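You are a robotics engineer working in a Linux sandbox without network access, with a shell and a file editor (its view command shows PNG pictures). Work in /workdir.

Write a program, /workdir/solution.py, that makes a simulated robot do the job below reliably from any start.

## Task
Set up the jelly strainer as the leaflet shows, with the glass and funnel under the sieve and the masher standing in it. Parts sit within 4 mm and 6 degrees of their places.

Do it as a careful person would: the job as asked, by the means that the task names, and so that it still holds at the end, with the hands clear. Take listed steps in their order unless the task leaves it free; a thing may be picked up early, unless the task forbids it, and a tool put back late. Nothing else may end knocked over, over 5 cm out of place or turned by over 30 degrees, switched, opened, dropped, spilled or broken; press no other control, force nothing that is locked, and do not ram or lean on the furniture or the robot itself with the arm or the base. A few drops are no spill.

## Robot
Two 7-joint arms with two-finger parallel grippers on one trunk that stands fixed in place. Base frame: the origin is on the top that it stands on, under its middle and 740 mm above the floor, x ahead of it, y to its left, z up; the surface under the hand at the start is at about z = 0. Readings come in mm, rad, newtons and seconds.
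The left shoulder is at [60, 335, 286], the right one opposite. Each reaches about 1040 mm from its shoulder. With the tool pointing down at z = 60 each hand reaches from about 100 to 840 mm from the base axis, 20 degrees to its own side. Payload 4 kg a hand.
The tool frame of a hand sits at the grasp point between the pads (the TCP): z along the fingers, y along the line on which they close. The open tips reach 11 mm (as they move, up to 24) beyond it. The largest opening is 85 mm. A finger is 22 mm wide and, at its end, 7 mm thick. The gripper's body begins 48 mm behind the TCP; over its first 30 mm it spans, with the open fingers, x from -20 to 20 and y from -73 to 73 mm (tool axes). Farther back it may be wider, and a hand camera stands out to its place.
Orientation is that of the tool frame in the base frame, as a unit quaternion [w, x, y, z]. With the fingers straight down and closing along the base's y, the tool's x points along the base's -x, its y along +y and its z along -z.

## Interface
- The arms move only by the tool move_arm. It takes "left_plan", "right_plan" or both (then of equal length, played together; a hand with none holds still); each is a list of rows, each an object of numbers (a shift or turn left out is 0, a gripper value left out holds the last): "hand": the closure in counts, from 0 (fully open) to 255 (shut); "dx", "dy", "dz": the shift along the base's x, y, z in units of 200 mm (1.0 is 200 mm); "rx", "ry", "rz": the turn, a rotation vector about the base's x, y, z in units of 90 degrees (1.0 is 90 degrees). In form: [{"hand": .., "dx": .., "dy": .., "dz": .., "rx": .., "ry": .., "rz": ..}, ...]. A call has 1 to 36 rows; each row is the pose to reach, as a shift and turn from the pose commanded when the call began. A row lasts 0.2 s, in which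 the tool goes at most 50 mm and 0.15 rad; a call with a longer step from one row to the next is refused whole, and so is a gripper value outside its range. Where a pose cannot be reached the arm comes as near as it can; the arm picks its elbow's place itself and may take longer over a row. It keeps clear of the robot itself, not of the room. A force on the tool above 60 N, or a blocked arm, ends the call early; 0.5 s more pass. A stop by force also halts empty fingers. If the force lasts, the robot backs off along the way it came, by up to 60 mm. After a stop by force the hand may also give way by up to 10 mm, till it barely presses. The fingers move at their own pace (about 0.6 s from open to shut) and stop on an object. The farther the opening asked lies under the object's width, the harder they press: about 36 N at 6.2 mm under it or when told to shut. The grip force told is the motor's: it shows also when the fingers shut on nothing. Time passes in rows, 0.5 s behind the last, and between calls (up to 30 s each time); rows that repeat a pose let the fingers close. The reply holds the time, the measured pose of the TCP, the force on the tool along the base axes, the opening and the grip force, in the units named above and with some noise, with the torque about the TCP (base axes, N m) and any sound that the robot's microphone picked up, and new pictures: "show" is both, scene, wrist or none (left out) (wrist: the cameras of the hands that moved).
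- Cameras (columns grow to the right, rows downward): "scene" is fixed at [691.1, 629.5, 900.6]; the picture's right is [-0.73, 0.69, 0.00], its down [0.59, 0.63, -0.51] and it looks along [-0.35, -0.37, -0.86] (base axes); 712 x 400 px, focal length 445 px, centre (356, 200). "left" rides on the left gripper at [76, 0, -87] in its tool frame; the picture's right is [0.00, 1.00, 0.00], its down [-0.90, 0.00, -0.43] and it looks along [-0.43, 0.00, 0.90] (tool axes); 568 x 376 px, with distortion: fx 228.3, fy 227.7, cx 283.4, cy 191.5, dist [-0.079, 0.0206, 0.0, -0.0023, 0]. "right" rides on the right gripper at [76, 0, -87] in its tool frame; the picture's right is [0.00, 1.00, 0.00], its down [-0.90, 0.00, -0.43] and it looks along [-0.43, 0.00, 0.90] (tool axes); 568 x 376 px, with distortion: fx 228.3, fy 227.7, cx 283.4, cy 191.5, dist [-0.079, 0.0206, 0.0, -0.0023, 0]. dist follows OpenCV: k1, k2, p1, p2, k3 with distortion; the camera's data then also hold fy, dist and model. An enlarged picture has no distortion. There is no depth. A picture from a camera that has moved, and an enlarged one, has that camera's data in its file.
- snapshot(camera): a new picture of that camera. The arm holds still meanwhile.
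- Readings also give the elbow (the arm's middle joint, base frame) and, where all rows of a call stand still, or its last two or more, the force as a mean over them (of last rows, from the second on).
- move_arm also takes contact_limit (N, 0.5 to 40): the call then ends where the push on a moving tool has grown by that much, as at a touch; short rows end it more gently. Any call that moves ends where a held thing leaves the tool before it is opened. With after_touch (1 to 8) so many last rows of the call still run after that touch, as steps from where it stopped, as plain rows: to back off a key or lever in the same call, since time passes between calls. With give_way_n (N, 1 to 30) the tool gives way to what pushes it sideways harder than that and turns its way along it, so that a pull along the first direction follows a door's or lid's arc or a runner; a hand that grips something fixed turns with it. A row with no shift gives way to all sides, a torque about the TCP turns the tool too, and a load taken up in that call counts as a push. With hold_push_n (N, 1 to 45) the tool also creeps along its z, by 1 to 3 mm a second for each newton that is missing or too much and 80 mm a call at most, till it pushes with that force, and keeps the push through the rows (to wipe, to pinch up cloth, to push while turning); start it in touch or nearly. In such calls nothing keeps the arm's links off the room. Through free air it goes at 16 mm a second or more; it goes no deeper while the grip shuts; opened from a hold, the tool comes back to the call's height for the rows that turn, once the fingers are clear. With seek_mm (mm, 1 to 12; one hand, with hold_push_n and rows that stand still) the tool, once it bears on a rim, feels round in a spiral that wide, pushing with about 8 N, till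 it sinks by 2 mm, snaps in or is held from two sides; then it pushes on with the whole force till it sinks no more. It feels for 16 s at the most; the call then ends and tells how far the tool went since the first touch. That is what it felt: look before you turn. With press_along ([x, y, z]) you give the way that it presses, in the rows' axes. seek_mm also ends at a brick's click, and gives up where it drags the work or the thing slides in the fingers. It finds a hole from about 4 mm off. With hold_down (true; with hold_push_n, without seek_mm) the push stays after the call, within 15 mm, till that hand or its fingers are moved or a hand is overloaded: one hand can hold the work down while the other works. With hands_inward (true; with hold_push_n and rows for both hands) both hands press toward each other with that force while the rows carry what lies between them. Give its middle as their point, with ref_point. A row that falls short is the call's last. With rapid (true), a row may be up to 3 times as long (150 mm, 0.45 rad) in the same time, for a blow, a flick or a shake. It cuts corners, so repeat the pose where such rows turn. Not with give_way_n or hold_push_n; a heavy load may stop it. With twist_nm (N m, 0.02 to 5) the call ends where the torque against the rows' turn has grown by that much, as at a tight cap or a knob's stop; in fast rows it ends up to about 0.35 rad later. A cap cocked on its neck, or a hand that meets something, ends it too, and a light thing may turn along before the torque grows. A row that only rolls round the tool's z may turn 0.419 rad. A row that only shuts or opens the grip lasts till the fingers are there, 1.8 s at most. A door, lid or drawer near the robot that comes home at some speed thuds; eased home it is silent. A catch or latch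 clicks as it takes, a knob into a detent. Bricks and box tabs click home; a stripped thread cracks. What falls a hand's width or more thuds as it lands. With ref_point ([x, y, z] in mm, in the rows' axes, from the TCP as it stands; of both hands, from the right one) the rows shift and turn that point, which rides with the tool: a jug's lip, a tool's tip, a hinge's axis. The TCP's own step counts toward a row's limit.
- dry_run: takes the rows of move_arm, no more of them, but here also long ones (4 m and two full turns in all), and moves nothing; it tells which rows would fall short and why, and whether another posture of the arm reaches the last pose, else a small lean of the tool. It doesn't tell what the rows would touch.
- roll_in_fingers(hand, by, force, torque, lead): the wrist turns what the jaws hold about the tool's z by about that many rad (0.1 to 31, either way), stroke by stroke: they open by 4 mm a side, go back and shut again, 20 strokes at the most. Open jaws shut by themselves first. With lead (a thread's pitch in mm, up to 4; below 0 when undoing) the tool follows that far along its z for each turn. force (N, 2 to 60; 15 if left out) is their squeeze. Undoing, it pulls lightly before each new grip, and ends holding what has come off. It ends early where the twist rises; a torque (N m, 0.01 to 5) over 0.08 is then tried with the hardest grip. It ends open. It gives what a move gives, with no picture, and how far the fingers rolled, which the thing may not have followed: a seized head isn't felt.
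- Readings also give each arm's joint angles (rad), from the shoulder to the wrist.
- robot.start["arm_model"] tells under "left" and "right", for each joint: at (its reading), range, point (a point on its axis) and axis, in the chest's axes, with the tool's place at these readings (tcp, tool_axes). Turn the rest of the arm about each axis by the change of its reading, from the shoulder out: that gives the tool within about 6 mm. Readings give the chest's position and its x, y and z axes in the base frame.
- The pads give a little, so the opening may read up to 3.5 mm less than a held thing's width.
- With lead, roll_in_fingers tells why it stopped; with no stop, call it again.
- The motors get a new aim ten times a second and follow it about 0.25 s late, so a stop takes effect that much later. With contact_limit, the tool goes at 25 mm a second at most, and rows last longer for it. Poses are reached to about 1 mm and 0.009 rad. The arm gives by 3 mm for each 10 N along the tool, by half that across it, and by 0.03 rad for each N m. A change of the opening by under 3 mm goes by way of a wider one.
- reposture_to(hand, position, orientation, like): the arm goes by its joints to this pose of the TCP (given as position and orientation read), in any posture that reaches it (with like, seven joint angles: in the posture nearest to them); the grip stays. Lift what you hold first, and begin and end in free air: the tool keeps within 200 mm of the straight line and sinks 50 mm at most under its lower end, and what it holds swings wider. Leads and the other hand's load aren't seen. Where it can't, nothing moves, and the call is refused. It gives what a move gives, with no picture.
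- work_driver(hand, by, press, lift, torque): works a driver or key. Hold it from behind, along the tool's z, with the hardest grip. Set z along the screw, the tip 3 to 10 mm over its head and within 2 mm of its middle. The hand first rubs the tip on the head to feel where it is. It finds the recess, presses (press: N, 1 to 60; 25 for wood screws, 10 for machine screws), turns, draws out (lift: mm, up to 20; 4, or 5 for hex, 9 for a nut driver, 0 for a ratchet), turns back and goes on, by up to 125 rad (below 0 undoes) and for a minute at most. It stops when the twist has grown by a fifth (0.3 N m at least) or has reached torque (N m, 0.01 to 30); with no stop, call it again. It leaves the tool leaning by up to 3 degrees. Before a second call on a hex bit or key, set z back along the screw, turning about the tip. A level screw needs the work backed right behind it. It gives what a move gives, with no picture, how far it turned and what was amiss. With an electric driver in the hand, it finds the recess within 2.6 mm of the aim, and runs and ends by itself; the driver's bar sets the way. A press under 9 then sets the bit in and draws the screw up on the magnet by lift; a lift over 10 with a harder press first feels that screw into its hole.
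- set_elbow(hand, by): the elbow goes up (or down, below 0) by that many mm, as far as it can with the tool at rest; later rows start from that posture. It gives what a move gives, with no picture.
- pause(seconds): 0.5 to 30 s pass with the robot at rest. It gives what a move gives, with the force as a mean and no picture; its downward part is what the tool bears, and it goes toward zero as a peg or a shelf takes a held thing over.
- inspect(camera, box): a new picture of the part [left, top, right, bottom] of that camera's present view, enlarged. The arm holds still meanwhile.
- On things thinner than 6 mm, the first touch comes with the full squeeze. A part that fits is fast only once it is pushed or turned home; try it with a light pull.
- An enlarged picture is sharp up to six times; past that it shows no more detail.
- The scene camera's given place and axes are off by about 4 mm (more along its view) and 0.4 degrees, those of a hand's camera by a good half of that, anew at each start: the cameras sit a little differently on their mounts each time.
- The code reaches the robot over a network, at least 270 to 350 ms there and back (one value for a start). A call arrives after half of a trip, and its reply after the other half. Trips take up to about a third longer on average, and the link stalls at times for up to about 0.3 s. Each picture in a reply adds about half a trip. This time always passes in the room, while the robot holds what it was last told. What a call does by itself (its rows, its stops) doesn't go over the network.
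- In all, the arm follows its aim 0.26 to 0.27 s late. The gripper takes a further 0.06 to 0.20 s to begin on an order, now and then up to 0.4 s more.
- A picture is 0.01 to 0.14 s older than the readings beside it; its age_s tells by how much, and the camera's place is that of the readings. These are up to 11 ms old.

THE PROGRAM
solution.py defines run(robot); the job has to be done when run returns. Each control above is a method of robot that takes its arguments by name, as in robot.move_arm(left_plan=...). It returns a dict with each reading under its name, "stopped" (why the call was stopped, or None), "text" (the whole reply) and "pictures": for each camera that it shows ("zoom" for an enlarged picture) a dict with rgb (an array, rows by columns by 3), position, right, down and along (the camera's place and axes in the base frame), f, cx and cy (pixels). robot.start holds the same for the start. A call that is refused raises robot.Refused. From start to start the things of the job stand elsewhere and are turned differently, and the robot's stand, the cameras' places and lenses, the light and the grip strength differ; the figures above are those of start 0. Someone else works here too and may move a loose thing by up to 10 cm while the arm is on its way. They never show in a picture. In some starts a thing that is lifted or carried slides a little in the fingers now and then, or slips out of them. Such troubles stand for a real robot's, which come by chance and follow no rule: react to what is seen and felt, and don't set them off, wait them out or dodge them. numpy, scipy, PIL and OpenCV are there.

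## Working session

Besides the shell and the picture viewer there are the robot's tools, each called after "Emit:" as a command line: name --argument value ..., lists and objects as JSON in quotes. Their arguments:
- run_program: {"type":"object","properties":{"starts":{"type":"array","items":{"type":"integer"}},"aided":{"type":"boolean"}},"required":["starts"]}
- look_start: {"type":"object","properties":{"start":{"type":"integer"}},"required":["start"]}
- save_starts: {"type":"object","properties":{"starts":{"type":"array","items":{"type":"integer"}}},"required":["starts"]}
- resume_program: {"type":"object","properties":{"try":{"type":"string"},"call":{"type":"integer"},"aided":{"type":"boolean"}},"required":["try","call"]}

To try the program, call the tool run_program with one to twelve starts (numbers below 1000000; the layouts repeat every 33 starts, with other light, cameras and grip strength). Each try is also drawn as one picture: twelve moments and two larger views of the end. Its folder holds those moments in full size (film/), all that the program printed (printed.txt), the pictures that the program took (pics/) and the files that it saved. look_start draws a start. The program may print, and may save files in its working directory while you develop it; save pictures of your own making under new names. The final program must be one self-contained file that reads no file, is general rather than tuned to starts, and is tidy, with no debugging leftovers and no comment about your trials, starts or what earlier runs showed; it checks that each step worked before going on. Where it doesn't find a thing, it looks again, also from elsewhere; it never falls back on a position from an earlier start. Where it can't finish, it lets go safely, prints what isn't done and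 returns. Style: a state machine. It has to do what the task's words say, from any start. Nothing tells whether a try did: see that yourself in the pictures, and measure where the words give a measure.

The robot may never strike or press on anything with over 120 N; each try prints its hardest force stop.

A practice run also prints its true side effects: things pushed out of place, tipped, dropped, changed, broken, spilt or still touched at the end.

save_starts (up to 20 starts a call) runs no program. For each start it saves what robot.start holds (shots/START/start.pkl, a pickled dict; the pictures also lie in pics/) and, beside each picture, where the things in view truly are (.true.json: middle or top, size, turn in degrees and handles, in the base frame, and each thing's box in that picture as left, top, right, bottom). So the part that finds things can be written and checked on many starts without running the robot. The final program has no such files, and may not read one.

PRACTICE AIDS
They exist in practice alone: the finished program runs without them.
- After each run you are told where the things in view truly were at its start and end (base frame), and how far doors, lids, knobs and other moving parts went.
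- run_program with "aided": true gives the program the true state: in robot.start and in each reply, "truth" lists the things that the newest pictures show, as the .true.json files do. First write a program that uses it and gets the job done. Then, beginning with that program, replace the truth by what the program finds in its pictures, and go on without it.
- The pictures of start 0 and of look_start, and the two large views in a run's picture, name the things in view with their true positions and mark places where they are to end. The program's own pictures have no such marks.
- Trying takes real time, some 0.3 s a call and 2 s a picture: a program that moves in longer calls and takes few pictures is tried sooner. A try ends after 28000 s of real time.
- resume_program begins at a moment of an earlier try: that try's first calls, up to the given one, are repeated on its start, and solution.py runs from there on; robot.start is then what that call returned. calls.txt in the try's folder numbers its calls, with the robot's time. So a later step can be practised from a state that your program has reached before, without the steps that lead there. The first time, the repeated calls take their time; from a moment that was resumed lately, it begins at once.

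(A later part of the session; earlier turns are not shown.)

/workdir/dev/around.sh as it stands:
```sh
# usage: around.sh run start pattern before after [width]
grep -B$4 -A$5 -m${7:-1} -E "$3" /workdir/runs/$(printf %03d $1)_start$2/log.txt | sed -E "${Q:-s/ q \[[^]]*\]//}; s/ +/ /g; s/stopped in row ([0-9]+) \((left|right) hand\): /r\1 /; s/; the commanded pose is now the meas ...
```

```bash
cd /workdir/dev; python story.py 25 | cut -c1-900; sh around.sh 25 205 "INSERT masher" 0 26 130
```

```text
== 025_start198
== 025_start201
== 025_start202
== 025_start205
== 025_start207
<176 APP: sieve is not where it was> AUD54 m.81 l1 e? d1; AUD55 m.78 l0 e? d0; AUD56 m.69 l0 e? d0; AUD57 m.79 l0 e? d0; AUD58 m.85 l0 e? d0; AUD59 m.89 l0 e? d1; EXA60 m.73 l0 e? @300,-243,-0; APP61 m.77 l0 e? d0; GRA62 m.73 l0 e? d0; INS63 m.72 l2 e? d5; CHE65 m.74 l0 e? d1; 
== 025_start209
<151 APP: hoop is not where it was> AUD48f m.58 l0 e? d2; AUD49 m.72 l0 e? d1; AUD50 m.75 l0 e? d1; AUD51 m.70 l0 e? d1; AUD52 m.83 l0 e? d0; AUD53 m.85 l0 e? d0; EXA54 m.82 l0 e? @105,-161,1; APP55 m.82 l0 e? d0; APP56 m.56 l0 e? d0; APP57 m.55 l0 e? d0; APP58 m.82 l0 e? d0; GRA59 m.73 l0 e? d0; INS60 m.71 l1 e? d2; CHE62 m.72 l0 e? d1; 
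== 025_start212
<163 CAR: row 17 (right hand): held thing left tool> AUD50 m.91 l0 e? d1; AUD51 m.72 l0 e? d1; AUD52 m.84 l0 e? d0; AUD53 m.78 l0 e? d0; AUD54 m.83 l0 e? d0; EXA55 m.83 l0 e? @138,116,1; APP56 m.84 l0 e? d0; APP57 m.55 l0 e? d0; APP58 m.54 l0 e? d0; APP59 m.84 l0 e? d0; GRA60 m.79 l0 e? d0; INS61 m.83 l0 e? d1; CHE63 m.81 l0 e? d1; 
== 025_start213
<78 INS: funnel stopped 13 mm short of its seat> INS27 m.64 l3 e? d2; <86 INS: funnel stopped 8 mm short of its seat> INS29 m.74 l10 e? d9; CHE31 m.80 l0 e? d1; 
== 025_start214
== 025_start215
<109 INS: leg stopped 21 mm short of its seat> INS32 m.91 l1 e? d23; CHE34 m.88 l0 e? d0; 
<238 CAR: row 8 (left hand): held thing left tool> AUD62 m.94 l0 e? d0; AUD63 m.74 l0 e? d1; AUD64 m.74 l0 e? d0; AUD65 m.84 l0 e? d0; AUD66 m.87 l0 e? d0; AUD67 m.77 l0 e? d1; AUD68 m.70 l0 e? d1; EXA69 m.70 l0 e? @393,28,0; APP70 m.69 l0 e? d0; GRA71 m.66 l0 e? d0; INS72 m.82 l1 e? d1; CHE74 m.81 l0 e? d1; AUD77 m.95 l0 e? d0; AUD78 m.68 l0 e? d1; AUD79 m.73 l0 e? d0; AUD80 m.82 l0 e? d0; AUD81 m.88 l0 e? d0; AUD82 m.76 l0 e? d1; AUD83 m.71 l0 e? d2; AUD84 m.76 l0 e? d1; 
== 025_start216
<156 CAR: row 8 (right hand): held thing left tool> AUD50 m.87 l0 e? d0; AUD51 m.73 l0 e? d1; AUD52 m.79 l0 e? d0; AUD53 m.94 l0 e? d0; AUD54 m.83 l0 e? d0; EXA55 m.81 l0 e? @163,164,0; APP56 m.81 l0 e? d1; APP57 m.56 l0 e? d1; APP58 m.53 l0 e? d1; APP59 m.81 l0 e? d1; GRA60 m.82 l0 e? d0; INS61 m.74 l0 e? d2; CHE63 m.72 l0 e? d0; 
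== 025_start217
<81 INS: funnel stopped 14 mm short of its seat> INS27 m.66 l0 e? d0; CHE29 m.79 l0 e? d1; 
<205 INS: sieve stopped 3 mm short of its seat> INS57 m.70 l2 e? d6; CHE59 m.70 l0 e? d1; 
[226 448] INSERT masher 
[227 448] fit 58 masher m0.75 n114 [242.93 56.64 251.85] d [ 0.12 -0.07 -0.25] [ 0.01 -0.05 0. ] lean 0.1
[228 448] fit 59 foot m0.67 n527 [242.02 58.41 0. ] d [-0.12 0.01 0. ] [0. 0. 0.01] lean 0.0
[229 452] move r 6 cl5 [241.9 59.1 333.1] F [-0.3 0.2 -1.4] w 29.5 31.5 
[230 454] move r 2 cl6 [241.1 58.4 332.8] F [0.6 -0.4 -1.2] w 29.5 31.7 
[231 459] move r 23 cl10 [241.7 57.5 249.5] F [-0.9 -0.2 4.5] w 29.5 32.3 
[231 459] RELEASE masher 
[232 461] move r 2 [241.5 57.4 249.4] F [-0.2 0.4 -1.0] w 55.2 0.1 
[233 462] move r 4 [240.7 57.2 304.5] F [-0.3 -0.4 0.5] w 55.2 0.1 
[234 464] move r 2 [240.7 57.2 304.1] F [-0.4 0.1 -0.7] w 84.9 0.0 
[234 464] CHECK masher 
[235 464] fit 60 masher m0.73 n165 [241.42 56.6 141.36] d [-0.6 -1.81 -0.44] [-0.02 -0.14 0. ] lean 0.1
[235 464] AUDIT 
[236 473] move r 35 [141.6 -29.3 312.1] F [-0.9 0.0 -0.1] w 84.9 0.1 
[238 474] fit 61 foot m0.66 n789 [242.49 58.66 0. ] d [0.47 0.25 0. ] [ 0. 0. -0.25] lean 0.0
[238 474] fit 62 foot m0.58 n140 [241.71 58.73 0. ] d [-0.31 0.32 0. ] [ 0. 0. -0.18] lean 0.0
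[238 474] fit 63 glass m0.91 n40 [242.85 57.59 13.1 ] d [ 0.36 -1.07 0.1 ] [ 0.06 -0.01 0. ] lean 0.1
[238 474] fit 64 funnel m0.67 n108 [243.75 59.07 76.97] d [ 1.14 0.49 -0.03] [-0.21 -0.26 0. ] lean 0.3
[238 474] fit 65 leg m0.00 n0 [312.47 60.13 13. ] d [0. 0. 0.] [0. 0. 0.] lean 0.0
[238 474] fit 66 leg m0.83 n61 [205.96 118.84 12.97] d [-0.26 0.31 -0.03] [-0.01 0. -0. ] lean 0.0
[238 474] fit 67 leg m0.78 n56 [208.64 -2.24 12.82] d [-0.13 0.44 -0.18] [-0.04 -0.14 0. ] lean 0.2
[238 474] fit 68 hoop m0.74 n138 [242.01 58.82 191.03] d [-0.48 0.16 0.03] [-0.45 0.05 0.13] lean 0.4
[238 474] fit 69 sieve m0.68 n263 [242.56 58.03 138.07] d [ 0.07 -0.63 0.07] [-0.11 -0.1 0. ] lean 0.2
[238 474] fit 70 masher m0.70 n67 [243.08 57.23 142.23] d [ 0.6 -1.43 0.43] [ 0.2 -0.17 0. ] lean 0.3
[239 481] move r 26 [330.8 34.9 337.0] F [-0.2 0.0 -1.1] w 84.9 0.1 
[241 483] fit 71 foot m0.64 n710 [242.22 58.48 0. ] d [-0.27 -0.18 0. ] [0. 0. 0.22] lean 0.0
[241 483] fit 72 foot m0.65 n130 [241.65 58.81 0. ] d [-0.84 0.15 0. ] [ 0. 0. -0.38] lean 0.0
```

```bash
cd /workdir/dev; sh around.sh 25 217 "CHECK glass" 0 44 150; echo; sh around.sh 25 213 "INSERT funnel" 4 36 150;  sh around.sh 25 217 "INSERT sieve" 0 8 150
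```

```text
[60 135] CHECK glass 
[61 135] fit 22 glass m0.73 n221 [232.7 10.31 13.26] d [-0.14 0.92 0.26] [-0.19 -0.05 0. ] lean 0.2
[61 135] APPROACH funnel 
[62 140] move r 11 [289.9 -330.7 401.7] F [1.0 0.2 0.2] w 85.3 0.1 
[63 142] set_ r 0 [289.9 -330.7 401.8] F [0.4 -0.1 0.1] w 85.3 0.1 
[64 145] set_ l 0 [247.7 462.5 401.6] F [-0.2 0.3 0.8] w 85.4 0.1 
[65 148] move l 10 [206.7 337.1 87.6] F [0.2 -1.1 -0.1] w 85.4 0.1 
[67 149] fit 23 funnel m0.68 n242 [214.19 334.97 0. ] d [ 2.32 -2.22 0. ] [0. 0. 0.] lean 0.0
[67 149] GRASP funnel 
[68 151] move l 2 [209.2 336.0 63.2] F [0.8 0.0 -0.3] w 85.4 0.0 
[69 152] move l 2 cl6 [210.6 334.3 63.6] F [-0.4 0.8 0.0] w 85.4 0.1 
[70 153] move l 2 cl6 [209.8 335.3 62.8] F [0.2 0.3 1.5] w 85.4 0.0 
[71 156] move l 8 cl4 [209.9 335.5 31.8] F [0.3 -0.2 0.6] w 85.4 0.0 
[72 156] fit 24 funnel m0.58 n190 [214.3 335.12 0. ] d [0.1 0.15 0. ] [0. 0. 0.] lean 0.0
[73 158] move l 2 [210.3 335.1 32.1] F [-0.2 0.2 -0.2] w 77.0 32.6 
[74 160] move l 4 [209.3 335.2 52.7] F [0.0 1.0 -0.7] w 77.0 32.6 
[74 160] CARRY funnel 
[75 164] move l 13 [228.6 8.9 152.6] F [-0.2 -0.2 -1.1] w 77.0 33.0 
[76 165] INSERT funnel 
[77 165] fit 25 funnel m0.64 n164 [232.29 9.76 120.06] d [-0.55 0.7 -0.16] [ 0.08 -0.05 0.07] lean 0.3
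[78 165] fit 26 foot m0.79 n367 [234.47 9.74 0. ] d [1.64 0.35 0. ] [ 0. 0. -0.05] lean 0.0
[79 170] move l 7 cl5 [230.5 9.9 127.6] F [0.6 -0.3 -1.1] w 77.0 32.6 
[80 171] move l 2 cl6 [231.0 9.4 126.3] F [-0.9 -0.1 -0.9] w 77.0 32.1 
[81 173] move l 6 cl10 [230.6 8.0 122.9] F [-1.1 0.0 1.0] w 77.0 32.8 r4 TOUCH; the commanded pose now lies on the row's line as far along as the tool
[81 173] SETBACK the funnel stopped 14 mm short of its seat
[81 173] RECOVER funnel 
[82 175] move l 6 [231.8 8.5 162.9] F [0.2 0.4 -0.4] w 77.0 32.8 
[82 175] CARRY funnel 
[83 177] move l 2 [231.1 10.3 152.1] F [0.3 0.0 -0.7] w 77.0 32.5 
[84 178] INSERT funnel 
[85 178] fit 27 funnel m0.66 n166 [234.62 10.93 119.66] d [ 0.07 -0.01 -0.38] [-0.01 0.02 -0.01] lean 0.1
[86 178] fit 28 foot m0.74 n369 [234.6 9.43 0. ] d [ 0.13 -0.31 0. ] [0. 0. 0.06] lean 0.0
[87 182] move l 6 cl5 [231.2 10.1 126.9] F [-0.2 0.0 0.0] w 77.0 32.8 
[88 184] move l 2 cl6 [231.0 8.6 125.6] F [-0.4 0.7 0.0] w 77.0 32.6 
[89 186] move l 6 cl10 [231.2 7.7 109.0] F [-0.2 0.7 5.5] w 77.0 33.1 
[89 186] RELEASE funnel 
[90 188] move l 2 [231.2 7.8 109.0] F [1.1 0.9 -0.1] w 85.5 0.1 
[91 189] move l 4 [231.7 8.8 153.4] F [0.0 -0.1 -0.1] w 85.5 0.1 
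[92 190] move l 2 [231.7 8.8 152.9] F [0.5 -0.1 0.3] w 85.5 0.1 
[92 190] CHECK funnel 
[93 190] fit 29 funnel m0.79 n232 [235.05 8.35 76.56] d [ 0.45 -1.07 -0.44] [-0.12 -0.02 -0. ] lean 0.1
[93 190] APPROACH leg 
[94 198] move l 19 [347.7 156.9 258.6] F [0.2 1.2 0.1] w 85.5 0.1 
[96 199] fit 30 leg m0.82 n92 [343.17 157.81 8. ] d [-4.14 1.7 0. ] [0.13 0.06 0. ] lean 0.1
[96 199] GRASP leg 

[70 166] move l 4 [182.6 430.4 51.6] F [-0.1 -0.1 -1.2] w 79.4 29.2 
[70 166] CARRY funnel 
[71 170] move l 13 [243.5 98.6 148.2] F [0.3 -0.4 -1.2] w 79.4 29.4 
[72 173] set_ l 0 [243.2 98.3 148.1] F [-0.1 -0.1 -1.3] w 79.4 30.0 
[73 174] INSERT funnel 
[74 174] fit 25 funnel m0.65 n167 [246.75 101.96 116.18] d [0.28 1.02 0.19] [ 0.42 -0.35 0.06] lean 0.4
[75 174] fit 26 foot m0.77 n304 [246.93 100.35 0. ] d [-0.57 0.19 0. ] [ 0. 0. -0.03] lean 0.0
[76 179] move l 7 cl5 [244.5 97.5 125.3] F [0.4 0.0 -1.4] w 79.4 29.5 
[77 180] move l 2 cl6 [243.8 96.4 126.0] F [-0.4 -0.2 -0.5] w 79.4 29.1 
[78 182] move l 6 cl10 [242.2 97.0 121.8] F [0.6 -0.3 -0.1] w 79.4 29.2 r4 TOUCH; the commanded pose now lies on the row's line as far along as the to
[78 182] SETBACK the funnel stopped 13 mm short of its seat
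[78 182] RECOVER funnel 
[79 184] move l 6 [243.4 96.9 162.1] F [0.4 0.2 -0.5] w 79.4 29.6 
[79 184] CARRY funnel 
[80 185] move l 2 [244.5 96.9 152.0] F [-0.2 -0.6 -0.9] w 79.4 28.7 
[81 187] INSERT funnel 
[82 187] fit 27 funnel m0.64 n163 [246.12 100.47 121.39] d [-1.59 -0. 1.45] [-0.48 2.81 0.56] lean 2.9
[83 187] fit 28 foot m0.75 n313 [246.69 100.08 0. ] d [-0.24 -0.27 0. ] [ 0. 0. -0.03] lean 0.0
[84 191] move l 7 cl5 [244.5 95.9 125.8] F [0.1 0.7 0.1] w 79.4 29.5 
[85 192] move l 2 cl6 [243.8 96.6 124.4] F [-0.4 0.5 -1.0] w 79.4 29.6 
[86 194] move l 6 cl10 [244.0 96.7 115.5] F [1.4 0.3 -1.3] w 78.6 28.9 r5 TOUCH; the commanded pose now lies on the row's line as far along as the too
[86 194] SETBACK the funnel stopped 8 mm short of its seat
[86 194] RECOVER funnel 
[87 196] move l 6 [243.5 95.3 155.3] F [0.0 -0.5 -0.2] w 78.6 29.4 
[87 196] CARRY funnel 
[88 198] move l 2 [244.1 96.8 150.4] F [-0.2 0.6 -0.1] w 78.6 28.9 
[89 199] INSERT funnel 
[90 199] fit 29 funnel m0.74 n168 [240.35 93.94 119.7 ] d [-6.75 -5.99 -0.04] [-6.42 7.81 -0.22] lean 10.2
[91 199] fit 30 foot m0.64 n321 [246.95 100.07 0. ] d [ 0.26 -0.01 0. ] [0. 0. 0.04] lean 0.0
[92 204] move l 7 cl5 [246.3 97.6 125.7] F [-0.5 0.3 -0.4] w 78.6 28.5 
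[93 205] move l 2 cl6 [247.8 99.2 123.8] F [1.1 0.1 -0.3] w 78.6 28.7 
[94 207] move l 2 cl6 [246.8 99.9 124.9] F [-0.1 0.1 -0.9] w 78.6 28.7 
[95 208] move l 2 cl6 [245.8 97.7 124.2] F [0.2 -0.5 -0.9] w 78.6 28.3 
[96 210] move l 6 cl10 [246.0 98.8 106.7] F [-0.6 0.6 6.1] w 78.6 28.5 
[96 210] RELEASE funnel 
[97 212] move l 2 [246.1 99.0 106.8] F [1.1 0.1 0.9] w 85.3 0.1 
[98 214] move l 4 [246.0 97.8 153.9] F [0.3 -0.1 -0.2] w 85.3 0.0 
[99 215] move l 2 [245.8 97.9 153.5] F [0.5 0.0 -0.5] w 85.3 0.2 
[99 215] CHECK funnel 
[100 215] fit 31 funnel m0.80 n243 [246.73 100. 76.19] d [-0.58 -0.08 -0.81] [-0.01 0.09 0. ] lean 0.1
[100 215] APPROACH leg 
[200 394] INSERT sieve 
[201 394] fit 55 sieve m0.70 n195 [238.21 11.51 238.79] d [ 2.8 2.47 -2.81] [ 1.73 -1.2 0.16] lean 1.9
[202 394] fit 56 foot m0.64 n310 [233.27 8.83 0. ] d [-1.09 -0.84 0. ] [0. 0. 0.17] lean 0.0
[203 398] move r 6 cl5 [256.5 47.9 314.9] F [0.0 1.0 -2.1] w 3.6 29.1 
[204 399] move r 2 cl6 [256.7 49.9 313.5] F [0.3 -0.5 -1.0] w 3.6 28.9 
[205 404] move r 21 cl10 [256.2 50.2 240.6] F [-0.5 -0.8 6.8] w 3.6 28.5 
[205 404] SETBACK the sieve stopped 3 mm short of its seat
[205 404] RECOVER sieve 
[206 406] move r 6 [255.5 49.2 277.3] F [-0.6 0.2 -0.8] w 3.6 28.9 
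```

Emit:
run_program --starts '[218,219,220,221,222,223,224,225,226,227,228,229]'

```text
start 218: the program ran to its end; ended at 447 s after 224 calls; force stops 0; side effects: none; picture: runs/026_start218/film.png
truly, at the start (base frame, mm): strainer foot middle [216.0, 300.0, 24.0], turned -87.0 degrees; strainer leg middle [381.0, 594.0, 107.0], turned -121.0 degrees; strainer leg middle [355.0, 551.0, 107.0], turned -121.0 degrees; strainer leg middle [330.0, 508.0, 107.0], turned -121.0 degrees; jelly glass middle [409.0, 361.0, 39.0], turned 158.0 degrees; jam funnel middle [138.0, 509.0, 23.0], turned -163.0 degrees; sieve hoop middle [159.0, 69.0, 8.0], turned -163.0 degrees; cone sieve middle [384.0, 5.0, 42.0], turned -179.0 degrees; wooden masher middle [416.0, 194.0, 61.0], turned -90.0 degrees; leg block middle [356.0, 551.0, 19.0], turned -121.0 degrees; leaflet middle [613.0, 235.0, 133.0], turned -88.0 degrees; windfall quince middle [603.0, -126.0, 42.0], turned -90.0 degrees; windfall quince middle [521.0, -211.0, 42.0], turned 10.0 degrees; stewing pan middle [580.0, 805.0, 46.0], turned 75.0 degrees
truly, at the end (base frame, mm): strainer foot middle [216.0, 300.0, 24.0], turned -87.0 degrees; strainer leg middle [184.0, 238.0, 112.0], turned -124.0 degrees; strainer leg middle [178.0, 359.0, 112.0], turned -2.0 degrees; strainer leg middle [286.0, 304.0, 112.0], turned -137.0 degrees; jelly glass middle [217.0, 300.0, 52.0], turned -155.0 degrees; jam funnel middle [217.0, 300.0, 100.0], turned -179.0 degrees; sieve hoop middle [210.0, 289.0, 199.0], turned 153.0 degrees; cone sieve middle [217.0, 300.0, 180.0], turned -173.0 degrees; wooden masher middle [218.0, 301.0, 203.0], turned -90.0 degrees; windfall quince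 middle [521.0, -211.0, 42.0], turned 10.0 degrees
The strainer is set up.

start 219: the program ran to its end; ended at 450 s after 226 calls; force stops 0; side effects: none; picture: runs/026_start219/film.png
truly, at the start (base frame, mm): strainer foot middle [265.0, -62.0, 24.0], turned 90.0 degrees; strainer leg middle [214.0, 256.0, 107.0], turned -87.0 degrees; strainer leg middle [217.0, 206.0, 107.0], turned -87.0 degrees; strainer leg middle [220.0, 156.0, 107.0], turned -87.0 degrees; jelly glass middle [399.0, 163.0, 39.0], turned -140.0 degrees; jam funnel middle [93.0, 186.0, 23.0], turned 176.0 degrees; sieve hoop middle [67.0, -155.0, 8.0], turned -89.0 degrees; cone sieve middle [276.0, -287.0, 42.0], turned -122.0 degrees; wooden masher middle [443.0, -83.0, 61.0], turned 31.0 degrees; leaflet middle [591.0, 44.0, 133.0], turned -89.0 degrees; leg block middle [217.0, 206.0, 19.0], turned -87.0 degrees; stewing pan middle [530.0, 455.0, 46.0], turned 75.0 degrees; windfall quince middle [553.0, -476.0, 42.0], turned -90.0 degrees
truly, at the end (base frame, mm): strainer foot middle [265.0, -62.0, 24.0], turned 90.0 degrees; strainer leg middle [300.0, -123.0, 112.0], turned -76.0 degrees; strainer leg middle [195.0, -62.0, 112.0], turned -87.0 degrees; strainer leg middle [301.0, -2.0, 112.0], turned -87.0 degrees; jelly glass middle [266.0, -63.0, 52.0], turned -140.0 degrees; jam funnel middle [265.0, -62.0, 100.0], turned 170.0 degrees; sieve hoop middle [272.0, -51.0, 199.0], turned -30.0 degrees; cone sieve middle [266.0, -61.0, 180.0], turned -123.0 degrees; wooden masher middle [265.0, -61.0, 203.0], turned 31.0 degrees; leg block middle [217.0, 206.0, 19.0], turned -87.0 degrees; windfall quince middle [471.0, -561.0, 42.0], turned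 10.0 degrees; stewing pan middle [530.0, 455.0, 46.0], turned 75.0 degrees
The strainer is set up.

start 220: the program ran to its end; ended at 514 s after 245 calls; force stops 0; side effects: none; picture: runs/026_start220/film.png
truly, at the start (base frame, mm): strainer foot middle [385.0, 260.0, 24.0], turned -55.0 degrees; strainer leg middle [698.0, 299.0, 107.0], turned -168.0 degrees; strainer leg middle [649.0, 289.0, 107.0], turned -168.0 degrees; strainer leg middle [600.0, 279.0, 107.0], turned -168.0 degrees; jelly glass middle [467.0, 64.0, 39.0], turned -89.0 degrees; jam funnel middle [479.0, 610.0, 23.0], turned -14.0 degrees; sieve hoop middle [130.0, 165.0, 8.0], turned -2.0 degrees; cone sieve middle [219.0, -116.0, 42.0], turned -148.0 degrees; wooden masher middle [294.0, 14.0, 61.0], turned -91.0 degrees; leaflet middle [683.0, 6.0, 133.0], turned -128.0 degrees; windfall quince middle [338.0, -303.0, 42.0], turned -135.0 degrees; leg block middle [649.0, 289.0, 19.0], turned -168.0 degrees
truly, at the end (base frame, mm): strainer foot middle [385.0, 260.0, 24.0], turned -55.0 degrees; strainer leg middle [392.0, 190.0, 112.0], turned -168.0 degrees; strainer leg middle [322.0, 290.0, 112.0], turned -168.0 degrees; strainer leg middle [443.0, 300.0, 112.0], turned -153.0 degrees; jelly glass middle [386.0, 260.0, 52.0], turned -89.0 degrees; jam funnel middle [386.0, 260.0, 100.0], turned -14.0 degrees; sieve hoop middle [396.0, 267.0, 199.0], turned -54.0 degrees; cone sieve middle [386.0, 259.0, 180.0], turned -148.0 degrees; wooden masher middle [386.0, 259.0, 203.0], turned -91.0 degrees; windfall quince middle [338.0, -303.0, 42.0], turned -135.0 degrees; windfall quince middle [219.0, -305.0, 42.0], turned -35.0 degrees; windfall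 quince middle [295.0, -405.0, 37.0], turned -85.0 degrees
approach: the leg is not where it was
insert: the leg stopped 33 mm short of its seat
The strainer is set up.

start 221: the program ran to its end; ended at 473 s after 228 calls; force stops 0; side effects: none; picture: runs/026_start221/film.png
truly, at the start (base frame, mm): strainer foot middle [233.0, -41.0, 24.0], turned -87.0 degrees; strainer leg middle [326.0, 199.0, 107.0], turned -56.0 degrees; strainer leg middle [354.0, 157.0, 107.0], turned -56.0 degrees; strainer leg middle [382.0, 116.0, 107.0], turned -56.0 degrees; jelly glass middle [437.0, -79.0, 39.0], turned -50.0 degrees; jam funnel middle [41.0, 221.0, 23.0], turned 176.0 degrees; sieve hoop middle [239.0, -227.0, 8.0], turned -95.0 degrees; cone sieve middle [199.0, -462.0, 42.0], turned 96.0 degrees; wooden masher middle [393.0, -378.0, 61.0], turned -61.0 degrees; windfall quince middle [603.0, -476.0, 42.0], turned -90.0 degrees; windfall quince middle [521.0, -561.0, 42.0], turned 10.0 degrees; windfall quince middle [645.0, -578.0, 37.0], turned -40.0 degrees; leaflet middle [651.0, -18.0, 133.0], turned -76.0 degrees; leg block middle [354.0, 157.0, 19.0], turned -56.0 degrees
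truly, at the end (base frame, mm): strainer foot middle [233.0, -41.0, 24.0], turned -87.0 degrees; strainer leg middle [201.0, -104.0, 112.0], turned -57.0 degrees; strainer leg middle [195.0, 18.0, 112.0], turned -57.0 degrees; strainer leg middle [303.0, -38.0, 112.0], turned -27.0 degrees; jelly glass middle [234.0, -41.0, 52.0], turned -50.0 degrees; jam funnel middle [233.0, -42.0, 100.0], turned 145.0 degrees; sieve hoop middle [247.0, -41.0, 199.0], turned -87.0 degrees; cone sieve middle [233.0, -41.0, 180.0], turned 96.0 degrees; wooden masher middle [234.0, -41.0, 203.0], turned -61.0 degrees; leg block middle [354.0, 157.0, 19.0], turned -56.0 degrees
The strainer is set up.

start 222: the program ran to its end; ended at 460 s after 220 calls; force stops 0; side effects: none; picture: runs/026_start222/film.png
truly, at the start (base frame, mm): strainer foot middle [376.0, 2.0, 24.0], turned -85.0 degrees; strainer leg middle [263.0, 245.0, 107.0], turned -80.0 degrees; strainer leg middle [271.0, 196.0, 107.0], turned -80.0 degrees; strainer leg middle [280.0, 146.0, 107.0], turned -80.0 degrees; jelly glass middle [149.0, 70.0, 39.0], turned 119.0 degrees; jam funnel middle [34.0, 200.0, 23.0], turned 11.0 degrees; sieve hoop middle [133.0, -135.0, 8.0], turned 7.0 degrees; cone sieve middle [303.0, -324.0, 42.0], turned -45.0 degrees; wooden masher middle [367.0, -146.0, 61.0], turned -149.0 degrees; leaflet middle [623.0, -102.0, 133.0], turned -94.0 degrees; leg block middle [271.0, 196.0, 19.0], turned -80.0 degrees; windfall quince middle [603.0, -426.0, 42.0], turned -90.0 degrees; windfall quince middle [521.0, -511.0, 42.0], turned 10.0 degrees; windfall quince middle [645.0, -528.0, 37.0], turned -40.0 degrees; stewing pan middle [580.0, 505.0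, 46.0], turned 75.0 degrees
truly, at the end (base frame, mm): strainer foot middle [376.0, 2.0, 24.0], turned -85.0 degrees; strainer leg middle [346.0, -61.0, 112.0], turned -81.0 degrees; strainer leg middle [335.0, 59.0, 112.0], turned -81.0 degrees; strainer leg middle [445.0, 8.0, 112.0], turned -86.0 degrees; jelly glass middle [375.0, 3.0, 52.0], turned 119.0 degrees; jam funnel middle [376.0, 2.0, 100.0], turned -34.0 degrees; sieve hoop middle [368.0, 12.0, 199.0], turned 35.0 degrees; cone sieve middle [376.0, 2.0, 180.0], turned -45.0 degrees; wooden masher middle [376.0, 2.0, 203.0], turned -149.0 degrees; leg block middle [271.0, 196.0, 19.0], turned -80.0 degrees
The strainer is set up.

start 223: the program ran to its end; ended at 448 s after 234 calls; force stops 0; side effects: none; picture: runs/026_start223/film.png
truly, at the start (base frame, mm): strainer foot middle [330.0, 306.0, 24.0], turned -136.0 degrees; strainer leg middle [647.0, 402.0, 107.0], turned -143.0 degrees; strainer leg middle [607.0, 372.0, 107.0], turned -143.0 degrees; strainer leg middle [568.0, 342.0, 107.0], turned -143.0 degrees; jelly glass middle [347.0, 493.0, 39.0], turned 150.0 degrees; jam funnel middle [454.0, 541.0, 23.0], turned 89.0 degrees; sieve hoop middle [261.0, 119.0, 8.0], turned 43.0 degrees; cone sieve middle [194.0, -74.0, 42.0], turned -63.0 degrees; wooden masher middle [179.0, 233.0, 61.0], turned -131.0 degrees; leaflet middle [597.0, -45.0, 133.0], turned -132.0 degrees; windfall quince middle [337.0, -303.0, 42.0], turned -135.0 degrees; leg block middle [608.0, 372.0, 19.0], turned -143.0 degrees; windfall quince middle [219.0, -305.0, 42.0], turned -35.0 degrees
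truly, at the end (base frame, mm): strainer foot middle [330.0, 306.0, 24.0], turned -136.0 degrees; strainer leg middle [262.0, 289.0, 112.0], turned -143.0 degrees; strainer leg middle [349.0, 374.0, 112.0], turned -143.0 degrees; strainer leg middle [378.0, 256.0, 112.0], turned -143.0 degrees; jelly glass middle [331.0, 306.0, 52.0], turned 150.0 degrees; jam funnel middle [330.0, 306.0, 100.0], turned 89.0 degrees; sieve hoop middle [334.0, 318.0, 199.0], turned -16.0 degrees; cone sieve middle [331.0, 305.0, 180.0], turned -61.0 degrees; wooden masher middle [331.0, 306.0, 203.0], turned -131.0 degrees; windfall quince middle [337.0, -303.0, 42.0], turned -135.0 degrees; windfall quince middle [219.0, -305.0, 42.0], turned -35.0 degrees; windfall quince middle [295.0, -405.0, 37.0], turned -85.0 degrees
insert: the glass stopped 3 mm short of its seat
The strainer is set up.

start 224: the program ran to its end; ended at 614 s after 294 calls; force stops 0; side effects: none; picture: runs/026_start224/film.png
truly, at the start (base frame, mm): strainer foot middle [207.0, 19.0, 24.0], turned -97.0 degrees; strainer leg middle [374.0, 214.0, 107.0], turned -62.0 degrees; strainer leg middle [398.0, 170.0, 107.0], turned -62.0 degrees; strainer leg middle [422.0, 126.0, 107.0], turned -62.0 degrees; jelly glass middle [379.0, 23.0, 39.0], turned 117.0 degrees; jam funnel middle [192.0, 242.0, 23.0], turned 49.0 degrees; sieve hoop middle [246.0, -190.0, 8.0], turned -93.0 degrees; cone sieve middle [250.0, -405.0, 42.0], turned -91.0 degrees; wooden masher middle [395.0, -134.0, 61.0], turned -116.0 degrees; leg block middle [398.0, 170.0, 19.0], turned -62.0 degrees; leaflet middle [629.0, -24.0, 133.0], turned -103.0 degrees; windfall quince middle [603.0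, -426.0, 42.0], turned -90.0 degrees; windfall quince middle [521.0, -511.0, 42.0], turned 10.0 degrees; stewing pan middle [580.0, 505.0, 46.0], turned 75.0 degrees
truly, at the end (base frame, mm): strainer foot middle [207.0, 19.0, 24.0], turned -97.0 degrees; strainer leg middle [165.0, -38.0, 112.0], turned -70.0 degrees; strainer leg middle [179.0, 83.0, 112.0], turned -62.0 degrees; strainer leg middle [276.0, 10.0, 112.0], turned -32.0 degrees; jelly glass middle [206.0, 18.0, 52.0], turned 103.0 degrees; jam funnel middle [207.0, 19.0, 100.0], turned 50.0 degrees; sieve hoop middle [220.0, 17.0, 199.0], turned -97.0 degrees; cone sieve middle [206.0, 19.0, 180.0], turned -86.0 degrees; wooden masher middle [207.0, 18.0, 203.0], turned -116.0 degrees; leg block middle [398.0, 170.0, 19.0], turned -62.0 degrees
insert: the leg stopped 34 mm short of its seat
carry: stopped in row 8 (right hand): the held thing left the tool; the commanded pose is now the measured one
insert: the sieve stopped 4 mm short of its seat
The strainer is set up.

start 225: the program ran to its end; ended at 808 s after 340 calls; force stops 0; side effects: none; picture: runs/026_start225/film.png
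truly, at the start (base frame, mm): strainer foot middle [196.0, 60.0, 24.0], turned 2.0 degrees; strainer leg middle [430.0, 272.0, 107.0], turned -121.0 degrees; strainer leg middle [404.0, 230.0, 107.0], turned -121.0 degrees; strainer leg middle [377.0, 187.0, 107.0], turned -121.0 degrees; jelly glass middle [359.0, 37.0, 39.0], turned 63.0 degrees; jam funnel middle [199.0, 240.0, 23.0], turned -3.0 degrees; sieve hoop middle [205.0, -180.0, 8.0], turned 23.0 degrees; cone sieve middle [188.0, -359.0, 42.0], turned 89.0 degrees; wooden masher middle [342.0, -146.0, 61.0], turned -178.0 degrees; leaflet middle [646.0, -23.0, 133.0], turned -84.0 degrees; leg block middle [404.0, 230.0, 19.0], turned -121.0 degrees; windfall quince middle [603.0, -426.0, 42.0], turned -90.0 degrees; windfall quince middle [521.0, -511.0, 42.0], turned 10.0 degrees; stewing pan middle [580.0, 505.0, 46.0], turned 75.0 degrees
truly, at the end (base frame, mm): strainer foot middle [196.0, 60.0, 24.0], turned 2.0 degrees; strainer leg middle [136.0, 23.0, 112.0], turned -122.0 degrees; strainer leg middle [194.0, 130.0, 112.0], turned -122.0 degrees; strainer leg middle [258.0, 27.0, 112.0], turned -122.0 degrees; jelly glass middle [197.0, 61.0, 52.0], turned 63.0 degrees; jam funnel middle [196.0, 59.0, 100.0], turned -3.0 degrees; sieve hoop middle [196.0, 72.0, 199.0], turned 2.0 degrees; cone sieve middle [198.0, 60.0, 180.0], turned 81.0 degrees; wooden masher middle [197.0, 60.0, 203.0], turned -179.0 degrees
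carry: stopped in row 7 (left hand): the held thing left the tool; the commanded pose is now the measured one
approach: the hoop is not where it was
grasp: the fingers, 0 mm apart, do not hold the sieve
carry: it found no way there; nothing moved
carry: it found no way there; nothing moved
carry: it found no way there; nothing moved
carry: it found no way there; nothing moved
The strainer is set up.

start 226: the program ran to its end; ended at 545 s after 270 calls; force stops 0; side effects: none; picture: runs/026_start226/film.png
truly, at the start (base frame, mm): strainer foot middle [416.0, 111.0, 24.0], turned -55.0 degrees; strainer leg middle [646.0, 295.0, 107.0], turned -121.0 degrees; strainer leg middle [620.0, 252.0, 107.0], turned -121.0 degrees; strainer leg middle [594.0, 209.0, 107.0], turned -121.0 degrees; jelly glass middle [297.0, 429.0, 39.0], turned -45.0 degrees; jam funnel middle [538.0, 602.0, 23.0], turned -149.0 degrees; sieve hoop middle [162.0, 217.0, 8.0], turned -52.0 degrees; cone sieve middle [311.0, -85.0, 42.0], turned 19.0 degrees; wooden masher middle [341.0, 295.0, 61.0], turned 24.0 degrees; leaflet middle [691.0, 79.0, 133.0], turned -134.0 degrees; leg block middle [620.0, 252.0, 19.0], turned -121.0 degrees; windfall quince middle [338.0, -303.0, 42.0], turned -135.0 degrees
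truly, at the end (base frame, mm): strainer foot middle [416.0, 111.0, 24.0], turned -55.0 degrees; strainer leg middle [422.0, 41.0, 112.0], turned -121.0 degrees; strainer leg middle [352.0, 140.0, 112.0], turned -129.0 degrees; strainer leg middle [473.0, 151.0, 112.0], turned -121.0 degrees; jelly glass middle [416.0, 110.0, 52.0], turned -32.0 degrees; jam funnel middle [416.0, 110.0, 100.0], turned -150.0 degrees; sieve hoop middle [427.0, 119.0, 199.0], turned -55.0 degrees; cone sieve middle [415.0, 113.0, 180.0], turned 17.0 degrees; wooden masher middle [415.0, 110.0, 203.0], turned 24.0 degrees; windfall quince middle [338.0, -303.0, 42.0], turned -135.0 degrees; windfall quince middle [219.0, -305.0, 42.0], turned -35.0 degrees; windfall quince middle [295.0, -405.0, 37.0], turned -85.0 degrees
approach: the glass is not where it was
The strainer is set up.

start 227: the program ran to its end; ended at 460 s after 234 calls; force stops 0; side effects: none; picture: runs/026_start227/film.png
truly, at the start (base frame, mm): strainer foot middle [295.0, 9.0, 24.0], turned 8.0 degrees; strainer leg middle [367.0, 259.0, 107.0], turned -103.0 degrees; strainer leg middle [355.0, 211.0, 107.0], turned -103.0 degrees; strainer leg middle [344.0, 162.0, 107.0], turned -103.0 degrees; jelly glass middle [95.0, 50.0, 39.0], turned -174.0 degrees; jam funnel middle [202.0, 255.0, 23.0], turned -117.0 degrees; sieve hoop middle [197.0, -207.0, 8.0], turned 102.0 degrees; cone sieve middle [433.0, -303.0, 42.0], turned 109.0 degrees; wooden masher middle [350.0, -147.0, 61.0], turned -155.0 degrees; leg block middle [355.0, 211.0, 19.0], turned -103.0 degrees; leaflet middle [596.0, 41.0, 133.0], turned -71.0 degrees; stewing pan middle [580.0, 505.0, 46.0],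 turned 75.0 degrees; windfall quince middle [603.0, -426.0, 42.0], turned -90.0 degrees; windfall quince middle [521.0, -511.0, 42.0], turned 10.0 degrees
truly, at the end (base frame, mm): strainer foot middle [295.0, 9.0, 24.0], turned 8.0 degrees; strainer leg middle [239.0, -34.0, 112.0], turned -103.0 degrees; strainer leg middle [285.0, 79.0, 112.0], turned -103.0 degrees; strainer leg middle [359.0, -17.0, 112.0], turned -96.0 degrees; jelly glass middle [295.0, 10.0, 52.0], turned -174.0 degrees; jam funnel middle [294.0, 10.0, 100.0], turned -117.0 degrees; sieve hoop middle [284.0, 1.0, 199.0], turned 128.0 degrees; cone sieve middle [295.0, 8.0, 180.0], turned 110.0 degrees; wooden masher middle [294.0, 9.0, 203.0], turned -155.0 degrees; leg block middle [355.0, 211.0, 19.0], turned -103.0 degrees
The strainer is set up.

start 228: the program ran to its end; ended at 1022 s after 455 calls; force stops 0; side effects: none; picture: runs/026_start228/film.png
truly, at the start (base frame, mm): strainer foot middle [242.0, -8.0, 24.0], turned -89.0 degrees; strainer leg middle [368.0, 268.0, 107.0], turned -101.0 degrees; strainer leg middle [359.0, 218.0, 107.0], turned -101.0 degrees; strainer leg middle [350.0, 169.0, 107.0], turned -101.0 degrees; jelly glass middle [245.0, 153.0, 39.0], turned -52.0 degrees; jam funnel middle [8.0, 188.0, 23.0], turned 154.0 degrees; sieve hoop middle [208.0, -197.0, 8.0], turned -85.0 degrees; cone sieve middle [368.0, -382.0, 42.0], turned 165.0 degrees; wooden masher middle [395.0, -203.0, 61.0], turned -125.0 degrees; leg block middle [359.0, 218.0, 19.0], turned -101.0 degrees; leaflet middle [587.0, -53.0, 133.0], turned -96.0 degrees; windfall quince middle [603.0, -426.0, 42.0], turned -90.0 degrees; windfall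 quince middle [521.0, -511.0, 42.0], turned 10.0 degrees; windfall quince middle [645.0, -528.0, 37.0], turned -40.0 degrees; stewing pan middle [580.0, 505.0, 46.0], turned 75.0 degrees
truly, at the end (base frame, mm): strainer foot middle [242.0, -8.0, 24.0], turned -89.0 degrees; strainer leg middle [209.0, -70.0, 112.0], turned -101.0 degrees; strainer leg middle [206.0, 52.0, 112.0], turned -101.0 degrees; strainer leg middle [312.0, -6.0, 112.0], turned -101.0 degrees; jelly glass middle [241.0, -7.0, 52.0], turned 65.0 degrees; jam funnel middle [241.0, -7.0, 100.0], turned 150.0 degrees; sieve hoop middle [256.0, -8.0, 199.0], turned -88.0 degrees; cone sieve middle [242.0, -7.0, 180.0], turned 165.0 degrees; wooden masher middle [242.0, -9.0, 203.0], turned -125.0 degrees; leg block middle [359.0, 218.0, 19.0], turned -101.0 degrees
carry: stopped in row 8 (right hand): the held thing left the tool; the commanded pose is now the measured one
lay_down: the glass had to be put down for a new grip
lay_down: the glass had to be put down for a new grip
lay_down: the glass had to be put down for a new grip
approach: the funnel is not where it was
insert: the hoop stopped 6 mm short of its seat
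The strainer is set up.

start 229: the program ran to its end; ended at 509 s after 251 calls; force stops 0; side effects: none; picture: runs/026_start229/film.png
truly, at the start (base frame, mm): strainer foot middle [311.0, 336.0, 24.0], turned 34.0 degrees; strainer leg middle [690.0, 302.0, 107.0], turned -156.0 degrees; strainer leg middle [645.0, 281.0, 107.0], turned -156.0 degrees; strainer leg middle [599.0, 261.0, 107.0], turned -156.0 degrees; jelly glass middle [403.0, 201.0, 39.0], turned -126.0 degrees; jam funnel middle [511.0, 474.0, 23.0], turned -133.0 degrees; sieve hoop middle [140.0, 95.0, 8.0], turned -139.0 degrees; cone sieve middle [264.0, -14.0, 42.0], turned 51.0 degrees; wooden masher middle [444.0, 43.0, 61.0], turned 144.0 degrees; leaflet middle [680.0, -5.0, 133.0], turned -134.0 degrees; leg block middle [645.0, 281.0, 19.0], turned -156.0 degrees
truly, at the end (base frame, mm): strainer foot middle [311.0, 336.0, 24.0], turned 34.0 degrees; strainer leg middle [280.0, 273.0, 112.0], turned -156.0 degrees; strainer leg middle [273.0, 394.0, 112.0], turned -155.0 degrees; strainer leg middle [381.0, 340.0, 112.0], turned -156.0 degrees; jelly glass middle [311.0, 336.0, 52.0], turned -126.0 degrees; jam funnel middle [310.0, 336.0, 100.0], turned -133.0 degrees; sieve hoop middle [325.0, 337.0, 199.0], turned -87.0 degrees; cone sieve middle [311.0, 335.0, 180.0], turned 52.0 degrees; wooden masher middle [310.0, 335.0, 203.0], turned 144.0 degrees; windfall quince middle [338.0, -303.0, 42.0], turned -135.0 degrees; windfall quince middle [219.0, -305.0, 42.0], turned -35.0 degrees; windfall quince middle [295.0, -405.0, 37.0], turned -85.0 degrees
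insert: the leg stopped 34 mm short of its seat
The strainer is set up.
```

```bash
cd /workdir/dev; python story.py 26 225 | sed -E 's/AUD[0-9]+ m[^;]*; //g' | cut -c1-700; Q='s/zzz//' sh around.sh 26 225 "do not hold the sieve" 14 2 150; echo ...; Q='s/zzz//' sh around.sh 26 225 "found no way" 12 50 150
```

```text
== 026_start225
<154 CAR: row 7 (left hand): held thing left tool> EXA55 m.83 l0 e? @221,-180,1; APP56 m.10 l0 e? d2; APP57 m.12 l0 e? d3; APP58 m.09 l0 e? d3; APP59 m.12 l0 e? d3; <187 APP: hoop is not where it was> EXA60 m.81 l0 e? @133,-185,0; APP61 m.83 l0 e? d0; APP62 m.56 l0 e? d0; APP63 m.55 l0 e? d0; APP64 m.83 l0 e? d0; GRA65 m.81 l0 e? d0; INS66 m.80 l0 e? d2; CHE68 m.74 l0 e? d1; 
<247 GRA: fingers, 0 mm apart, do not hold sieve> EXA79 m.81 l0 e? @193,-357,-1; APP80 m.71 l0 e? d1; GRA81 m.67 l0 e? d0; <292 CAR: reposture_to it found no way there; nothing moved> <294 CAR: reposture_to it found no way there; nothing moved> <296 CAR: reposture_to it found no way there; nothing moved> <298 CAR: reposture_to it found no way there; nothing moved> INS82 m.68 l2 e? d5; CHE84 m.73 l0 e? d1; 
[235 536] fit 68 hoop m0.74 n308 [197.24 59.25 190.85] d [-0.26 -0.94 -0.15] [ 0.09 -0.18 0.04] lean 0.2
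[235 536] APPROACH sieve 
[236 544] move r 10 [20.3 -556.8 398.6] F [0.3 0.3 0.1] w 85.1 0.0 q [-1.04 -0.25 0.5 1.75 0.12 1.62 -0.2 ] 
[237 547] move l 13 [235.2 -354.7 136.0] F [-0.2 0.7 -0.1] w 85.3 0.1 q [ 1.25 0.96 -0.12 0.9 0.04 1.09 0.26] 
[239 549] fit 69 sieve m0.70 n267 [ 189.25 -358.5 0. ] d [0.04 0.16 0. ] [0. 0. 0.] lean 0.0
[239 549] GRASP sieve 
[240 551] move l 2 [235.0 -355.0 112.8] F [0.1 0.1 -0.5] w 22.1 0.1 q [ 1.24 0.99 -0.12 0.93 0.04 1.03 0.26] 
[241 552] move l 2 cl6 [236.7 -353.7 114.2] F [-0.7 0.9 0.2] w 22.1 0.0 q [ 1.25 0.98 -0.11 0.93 0.04 1.03 0.25] 
[242 553] move l 2 cl6 [235.8 -354.8 114.1] F [0.2 0.3 0.8] w 22.1 0.1 q [ 1.25 0.98 -0.11 0.93 0.04 1.03 0.25] 
[243 555] move l 4 cl4 [236.7 -354.4 99.1] F [0.9 -0.7 0.6] w 22.1 0.1 q [ 1.25 1. -0.11 0.95 0.04 1. 0.25] 
[244 555] fit 70 sieve m0.77 n235 [ 188.89 -358.3 0. ] d [-0.37 0.2 0. ] [0. 0. 0.] lean 0.0
[245 557] move l 2 cl6 [234.9 -354.5 99.4] F [-0.8 1.4 -0.3] w 22.1 0.0 q [ 1.25 0.99 -0.11 0.95 0.04 1. 0.25] 
[246 558] move l 2 [234.9 -354.4 99.5] F [0.0 0.3 -0.7] w 4.1 31.5 q [ 1.25 0.99 -0.11 0.95 0.04 1. 0.25] 
[247 560] move l 4 [233.9 -355.5 119.8] F [-0.6 0.5 0.6] w 0.0 27.3 q [ 1.25 0.98 -0.11 0.92 0.04 1.04 0.25] 
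[247 560] SETBACK the fingers 0 mm apart do not hold the sieve
[247 560] RECOVER sieve 
[248 562] move l 2 [234.0 -355.4 119.6] F [-0.1 0.5 -0.6] w 22.3 0.1 q [ 1.25 0.98 -0.11 0.92 0.04 1.04 0.25] 
...
[282 673] GRASP sieve 
[283 676] move r 2 [206.6 -402.6 112.9] F [-0.6 -0.3 0.4] w 22.4 0.1 q [ 0.73 1.21 1.83 2.38 -0.72 1.39 1.75] 
[284 677] move r 2 cl6 [206.7 -402.6 112.9] F [0.3 -0.5 -0.7] w 22.4 0.0 q [ 0.73 1.21 1.83 2.38 -0.72 1.39 1.75] 
[285 678] move r 2 cl6 [206.6 -402.6 113.8] F [-0.2 -0.7 -0.1] w 22.4 0.0 q [ 0.73 1.2 1.84 2.38 -0.72 1.39 1.76] 
[286 679] move r 2 cl6 [205.4 -402.5 113.8] F [-0.3 0.5 0.4] w 22.4 0.0 q [ 0.73 1.21 1.84 2.39 -0.71 1.4 1.76] 
[287 681] move r 4 cl4 [204.8 -402.3 100.8] F [-0.2 -0.4 0.0] w 22.4 0.0 q [ 0.72 1.23 1.8 2.4 -0.76 1.37 1.76] 
[288 681] fit 81 sieve m0.67 n253 [ 192.1 -357.19 -0.52] d [-0.04 0.12 0. ] [-0. 0. 0.] lean 0.1
[289 683] move r 2 cl6 [205.7 -403.0 98.7] F [-0.1 0.2 0.7] w 22.4 0.0 q [ 0.72 1.23 1.79 2.4 -0.76 1.37 1.76] 
[290 684] move r 2 [205.6 -402.9 98.8] F [0.0 -0.1 1.4] w 5.1 33.0 q [ 0.71 1.23 1.79 2.4 -0.76 1.37 1.77] 
[291 686] move r 4 [206.4 -402.2 118.4] F [0.5 -0.3 -2.2] w 5.1 32.8 q [ 0.74 1.19 1.85 2.38 -0.7 1.4 1.75] 
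[291 686] CARRY sieve 
[292 694] move r 12 [249.4 -462.3 400.2] F [-0.3 0.4 -1.4] w 5.1 32.6 q [ 0.8 0.63 2.4 1.75 -0.42 1.86 0.97] 
[292 694] REFUSED reposture_to it found no way there; nothing moved
[292 694] RECOVER sieve 
[293 696] move r 3 [249.6 -462.2 418.6] F [-0.2 -0.5 -0.6] w 5.1 32.6 q [ 0.85 0.58 2.4 1.69 -0.39 1.88 0.9 ] 
[293 696] CARRY sieve 
[294 701] move r 6 [290.6 -329.5 398.7] F [0.2 0.2 -1.5] w 5.1 32.4 q [ 1.43 0.62 2.4 1.76 -0.41 1.85 0.96] 
[294 701] REFUSED reposture_to it found no way there; nothing moved
[294 701] RECOVER sieve 
[295 703] move r 4 [290.8 -330.0 419.5] F [-0.2 0.1 -1.1] w 5.1 32.6 q [ 1.43 0.6 2.41 1.69 -0.41 1.9 0.94] 
[295 703] CARRY sieve 
[296 708] move r 2 [290.2 -330.2 397.8] F [-0.7 -0.5 -0.9] w 5.1 32.8 q [ 1.43 0.62 2.4 1.76 -0.41 1.84 0.96] 
[296 708] REFUSED reposture_to it found no way there; nothing moved
[296 708] RECOVER sieve 
[297 710] move r 4 [290.8 -329.8 421.2] F [-0.3 -0.2 -1.5] w 5.1 33.0 q [ 1.46 0.59 2.41 1.68 -0.4 1.89 0.92] 
[297 710] CARRY sieve 
[298 715] move r 2 [291.1 -329.7 398.8] F [-0.5 -0.6 -1.5] w 5.1 32.9 q [ 1.46 0.61 2.4 1.76 -0.41 1.83 0.93] 
[298 715] REFUSED reposture_to it found no way there; nothing moved
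[298 715] RECOVER sieve 
[299 717] move r 4 [291.1 -329.9 420.4] F [1.1 0.2 -1.4] w 5.1 32.7 q [ 1.46 0.59 2.41 1.69 -0.4 1.89 0.91] 
[299 717] CARRY sieve 
[300 723] move r 2 [291.4 -330.2 398.3] F [0.1 -1.0 0.0] w 5.1 32.7 q [ 1.46 0.6 2.4 1.76 -0.41 1.83 0.93] 
[301 731] repo r 0 [290.5 -330.2 399.7] F [0.4 0.0 -1.0] w 4.5 31.7 q [ 0.01 -0.2 0.01 1.73 0. 1.61 0.01] 
[302 735] move r 10 [202.4 12.9 338.8] F [-0.4 0.1 -1.6] w 4.5 32.1 q [ 0.54 0.35 -0.52 1.47 -0.19 1.57 -1.04] 
[303 736] INSERT sieve 
[304 736] fit 82 sieve m0.68 n219 [193.99 55.49 237.56] d [-2.18 -4.49 -1.76] [-1.9 0.23 -0.09] lean 1.8
[305 736] fit 83 foot m0.72 n502 [196.1 60.27 0. ] d [-0.72 -0.17 0. ] [0. 0. 0.02] lean 0.0
[306 741] move r 6 cl5 [203.7 13.8 313.9] F [0.1 -0.1 -0.9] w 4.5 31.8 q [ 0.52 0.35 -0.52 1.55 -0.2 1.47 -1. ] 
[307 742] move r 2 cl6 [205.3 14.3 313.6] F [0.0 0.3 -1.3] w 4.5 32.2 q [ 0.52 0.35 -0.52 1.54 -0.2 1.48 -0.98] 
[308 747] move r 21 cl10 [205.6 14.2 237.5] F [-0.4 -0.5 4.1] w 4.5 32.5 q [ 0.53 0.43 -0.5 1.7 -0.18 1.25 -0.94] 
[308 747] RELEASE sieve 
[309 749] move r 2 [205.7 14.4 237.4] F [-0.3 -0.7 0.8] w 21.8 0.1 q [ 0.53 0.43 -0.5 1.7 -0.18 1.25 -0.94] 
[310 751] move r 3 [206.0 15.0 268.2] F [0.3 -0.1 -0.7] w 21.8 0.1 q [ 0.53 0.4 -0.51 1.64 -0.19 1.35 -0.96] 
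[311 753] move r 2 [205.9 15.0 267.9] F [0.5 0.2 0.0] w 85.1 0.0 q [ 0.53 0.4 -0.51 1.64 -0.19 1.35 -0.96] 
[311 753] CHECK sieve 
[312 753] fit 84 sieve m0.73 n250 [196.92 60.8 137.92] d [ 0.82 0.53 -0.08] [0.15 0.02 0. ] lean 0.2
[312 753] APPROACH masher 
[313 758] move r 9 [344.4 -144.0 173.3] F [-0.3 -0.3 0.7] w 85.1 0.1 q [ 0.36 0.27 -0.27 2.05 0.09 0.83 -1.2 ] 
[315 760] fit 85 masher m0.74 n142 [ 341.64 -145.49 0. ] d [-2.43 -0.67 0. ] [0. 0. 0.] lean 0.0
[315 760] GRASP masher 
[316 762] move r 2 [341.8 -144.4 149.4] F [-0.1 0.1 1.3] w 55.0 0.0 q [ 0.38 0.31 -0.25 2.09 0.11 0.75 -1.23] 
[317 763] move r 2 cl6 [342.3 -145.7 147.7] F [0.1 0.5 0.1] w 55.0 0.1 q [ 0.37 0.31 -0.25 2.09 0.12 0.75 -1.23] 
[318 765] move r 9 cl4 [340.4 -146.6 107.1] F [0.6 0.3 0.2] w 55.0 0.1 q [ 0.4 0.4 -0.22 2.15 0.15 0.61 -1.26] 
[319 765] fit 86 masher m0.65 n151 [ 341.24 -145.43 0. ] d [-0.39 0.06 0. ] [0. 0. 0.] lean 0.0
[320 767] move r 2 cl6 [341.4 -145.8 107.3] F [0.0 0.2 -0.3] w 55.0 0.1 q [ 0.41 0.4 -0.22 2.15 0.15 0.61 -1.26] 
[321 769] move r 2 [341.6 -145.6 107.3] F [0.5 -0.4 -0.4] w 29.2 34.7 q [ 0.4 0.4 -0.23 2.15 0.15 0.6 -1.26] 
[322 770] move r 4 [341.3 -145.5 128.6] F [0.9 -0.3 -1.0] w 29.2 35.2 q [ 0.39 0.35 -0.24 2.12 0.13 0.68 -1.24] 
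[322 770] CARRY masher 
[323 774] move r 12 [197.0 59.4 357.7] F [0.9 -0.6 -0.6] w 29.2 35.0 q [ 0.87 0.27 -0.5 1.41 0.14 1.49 -1.9 ] 
[324 775] INSERT masher 
[325 775] fit 87 masher m0.76 n110 [197.87 60.19 250.77] d [ 0.76 0.42 -0.03] [ 0.19 -0.22 -0. ] lean 0.5
[326 775] fit 88 foot m0.67 n481 [196.83 60.09 0. ] d [ 0.73 -0.17 0. ] [0. 0. 0.01] lean 0.0
[327 780] move r 6 cl5 [196.9 59.4 332.4] F [0.1 0.3 0.3] w 29.2 34.3 q [ 0.87 0.29 -0.5 1.48 0.14 1.41 -1.91] 
```

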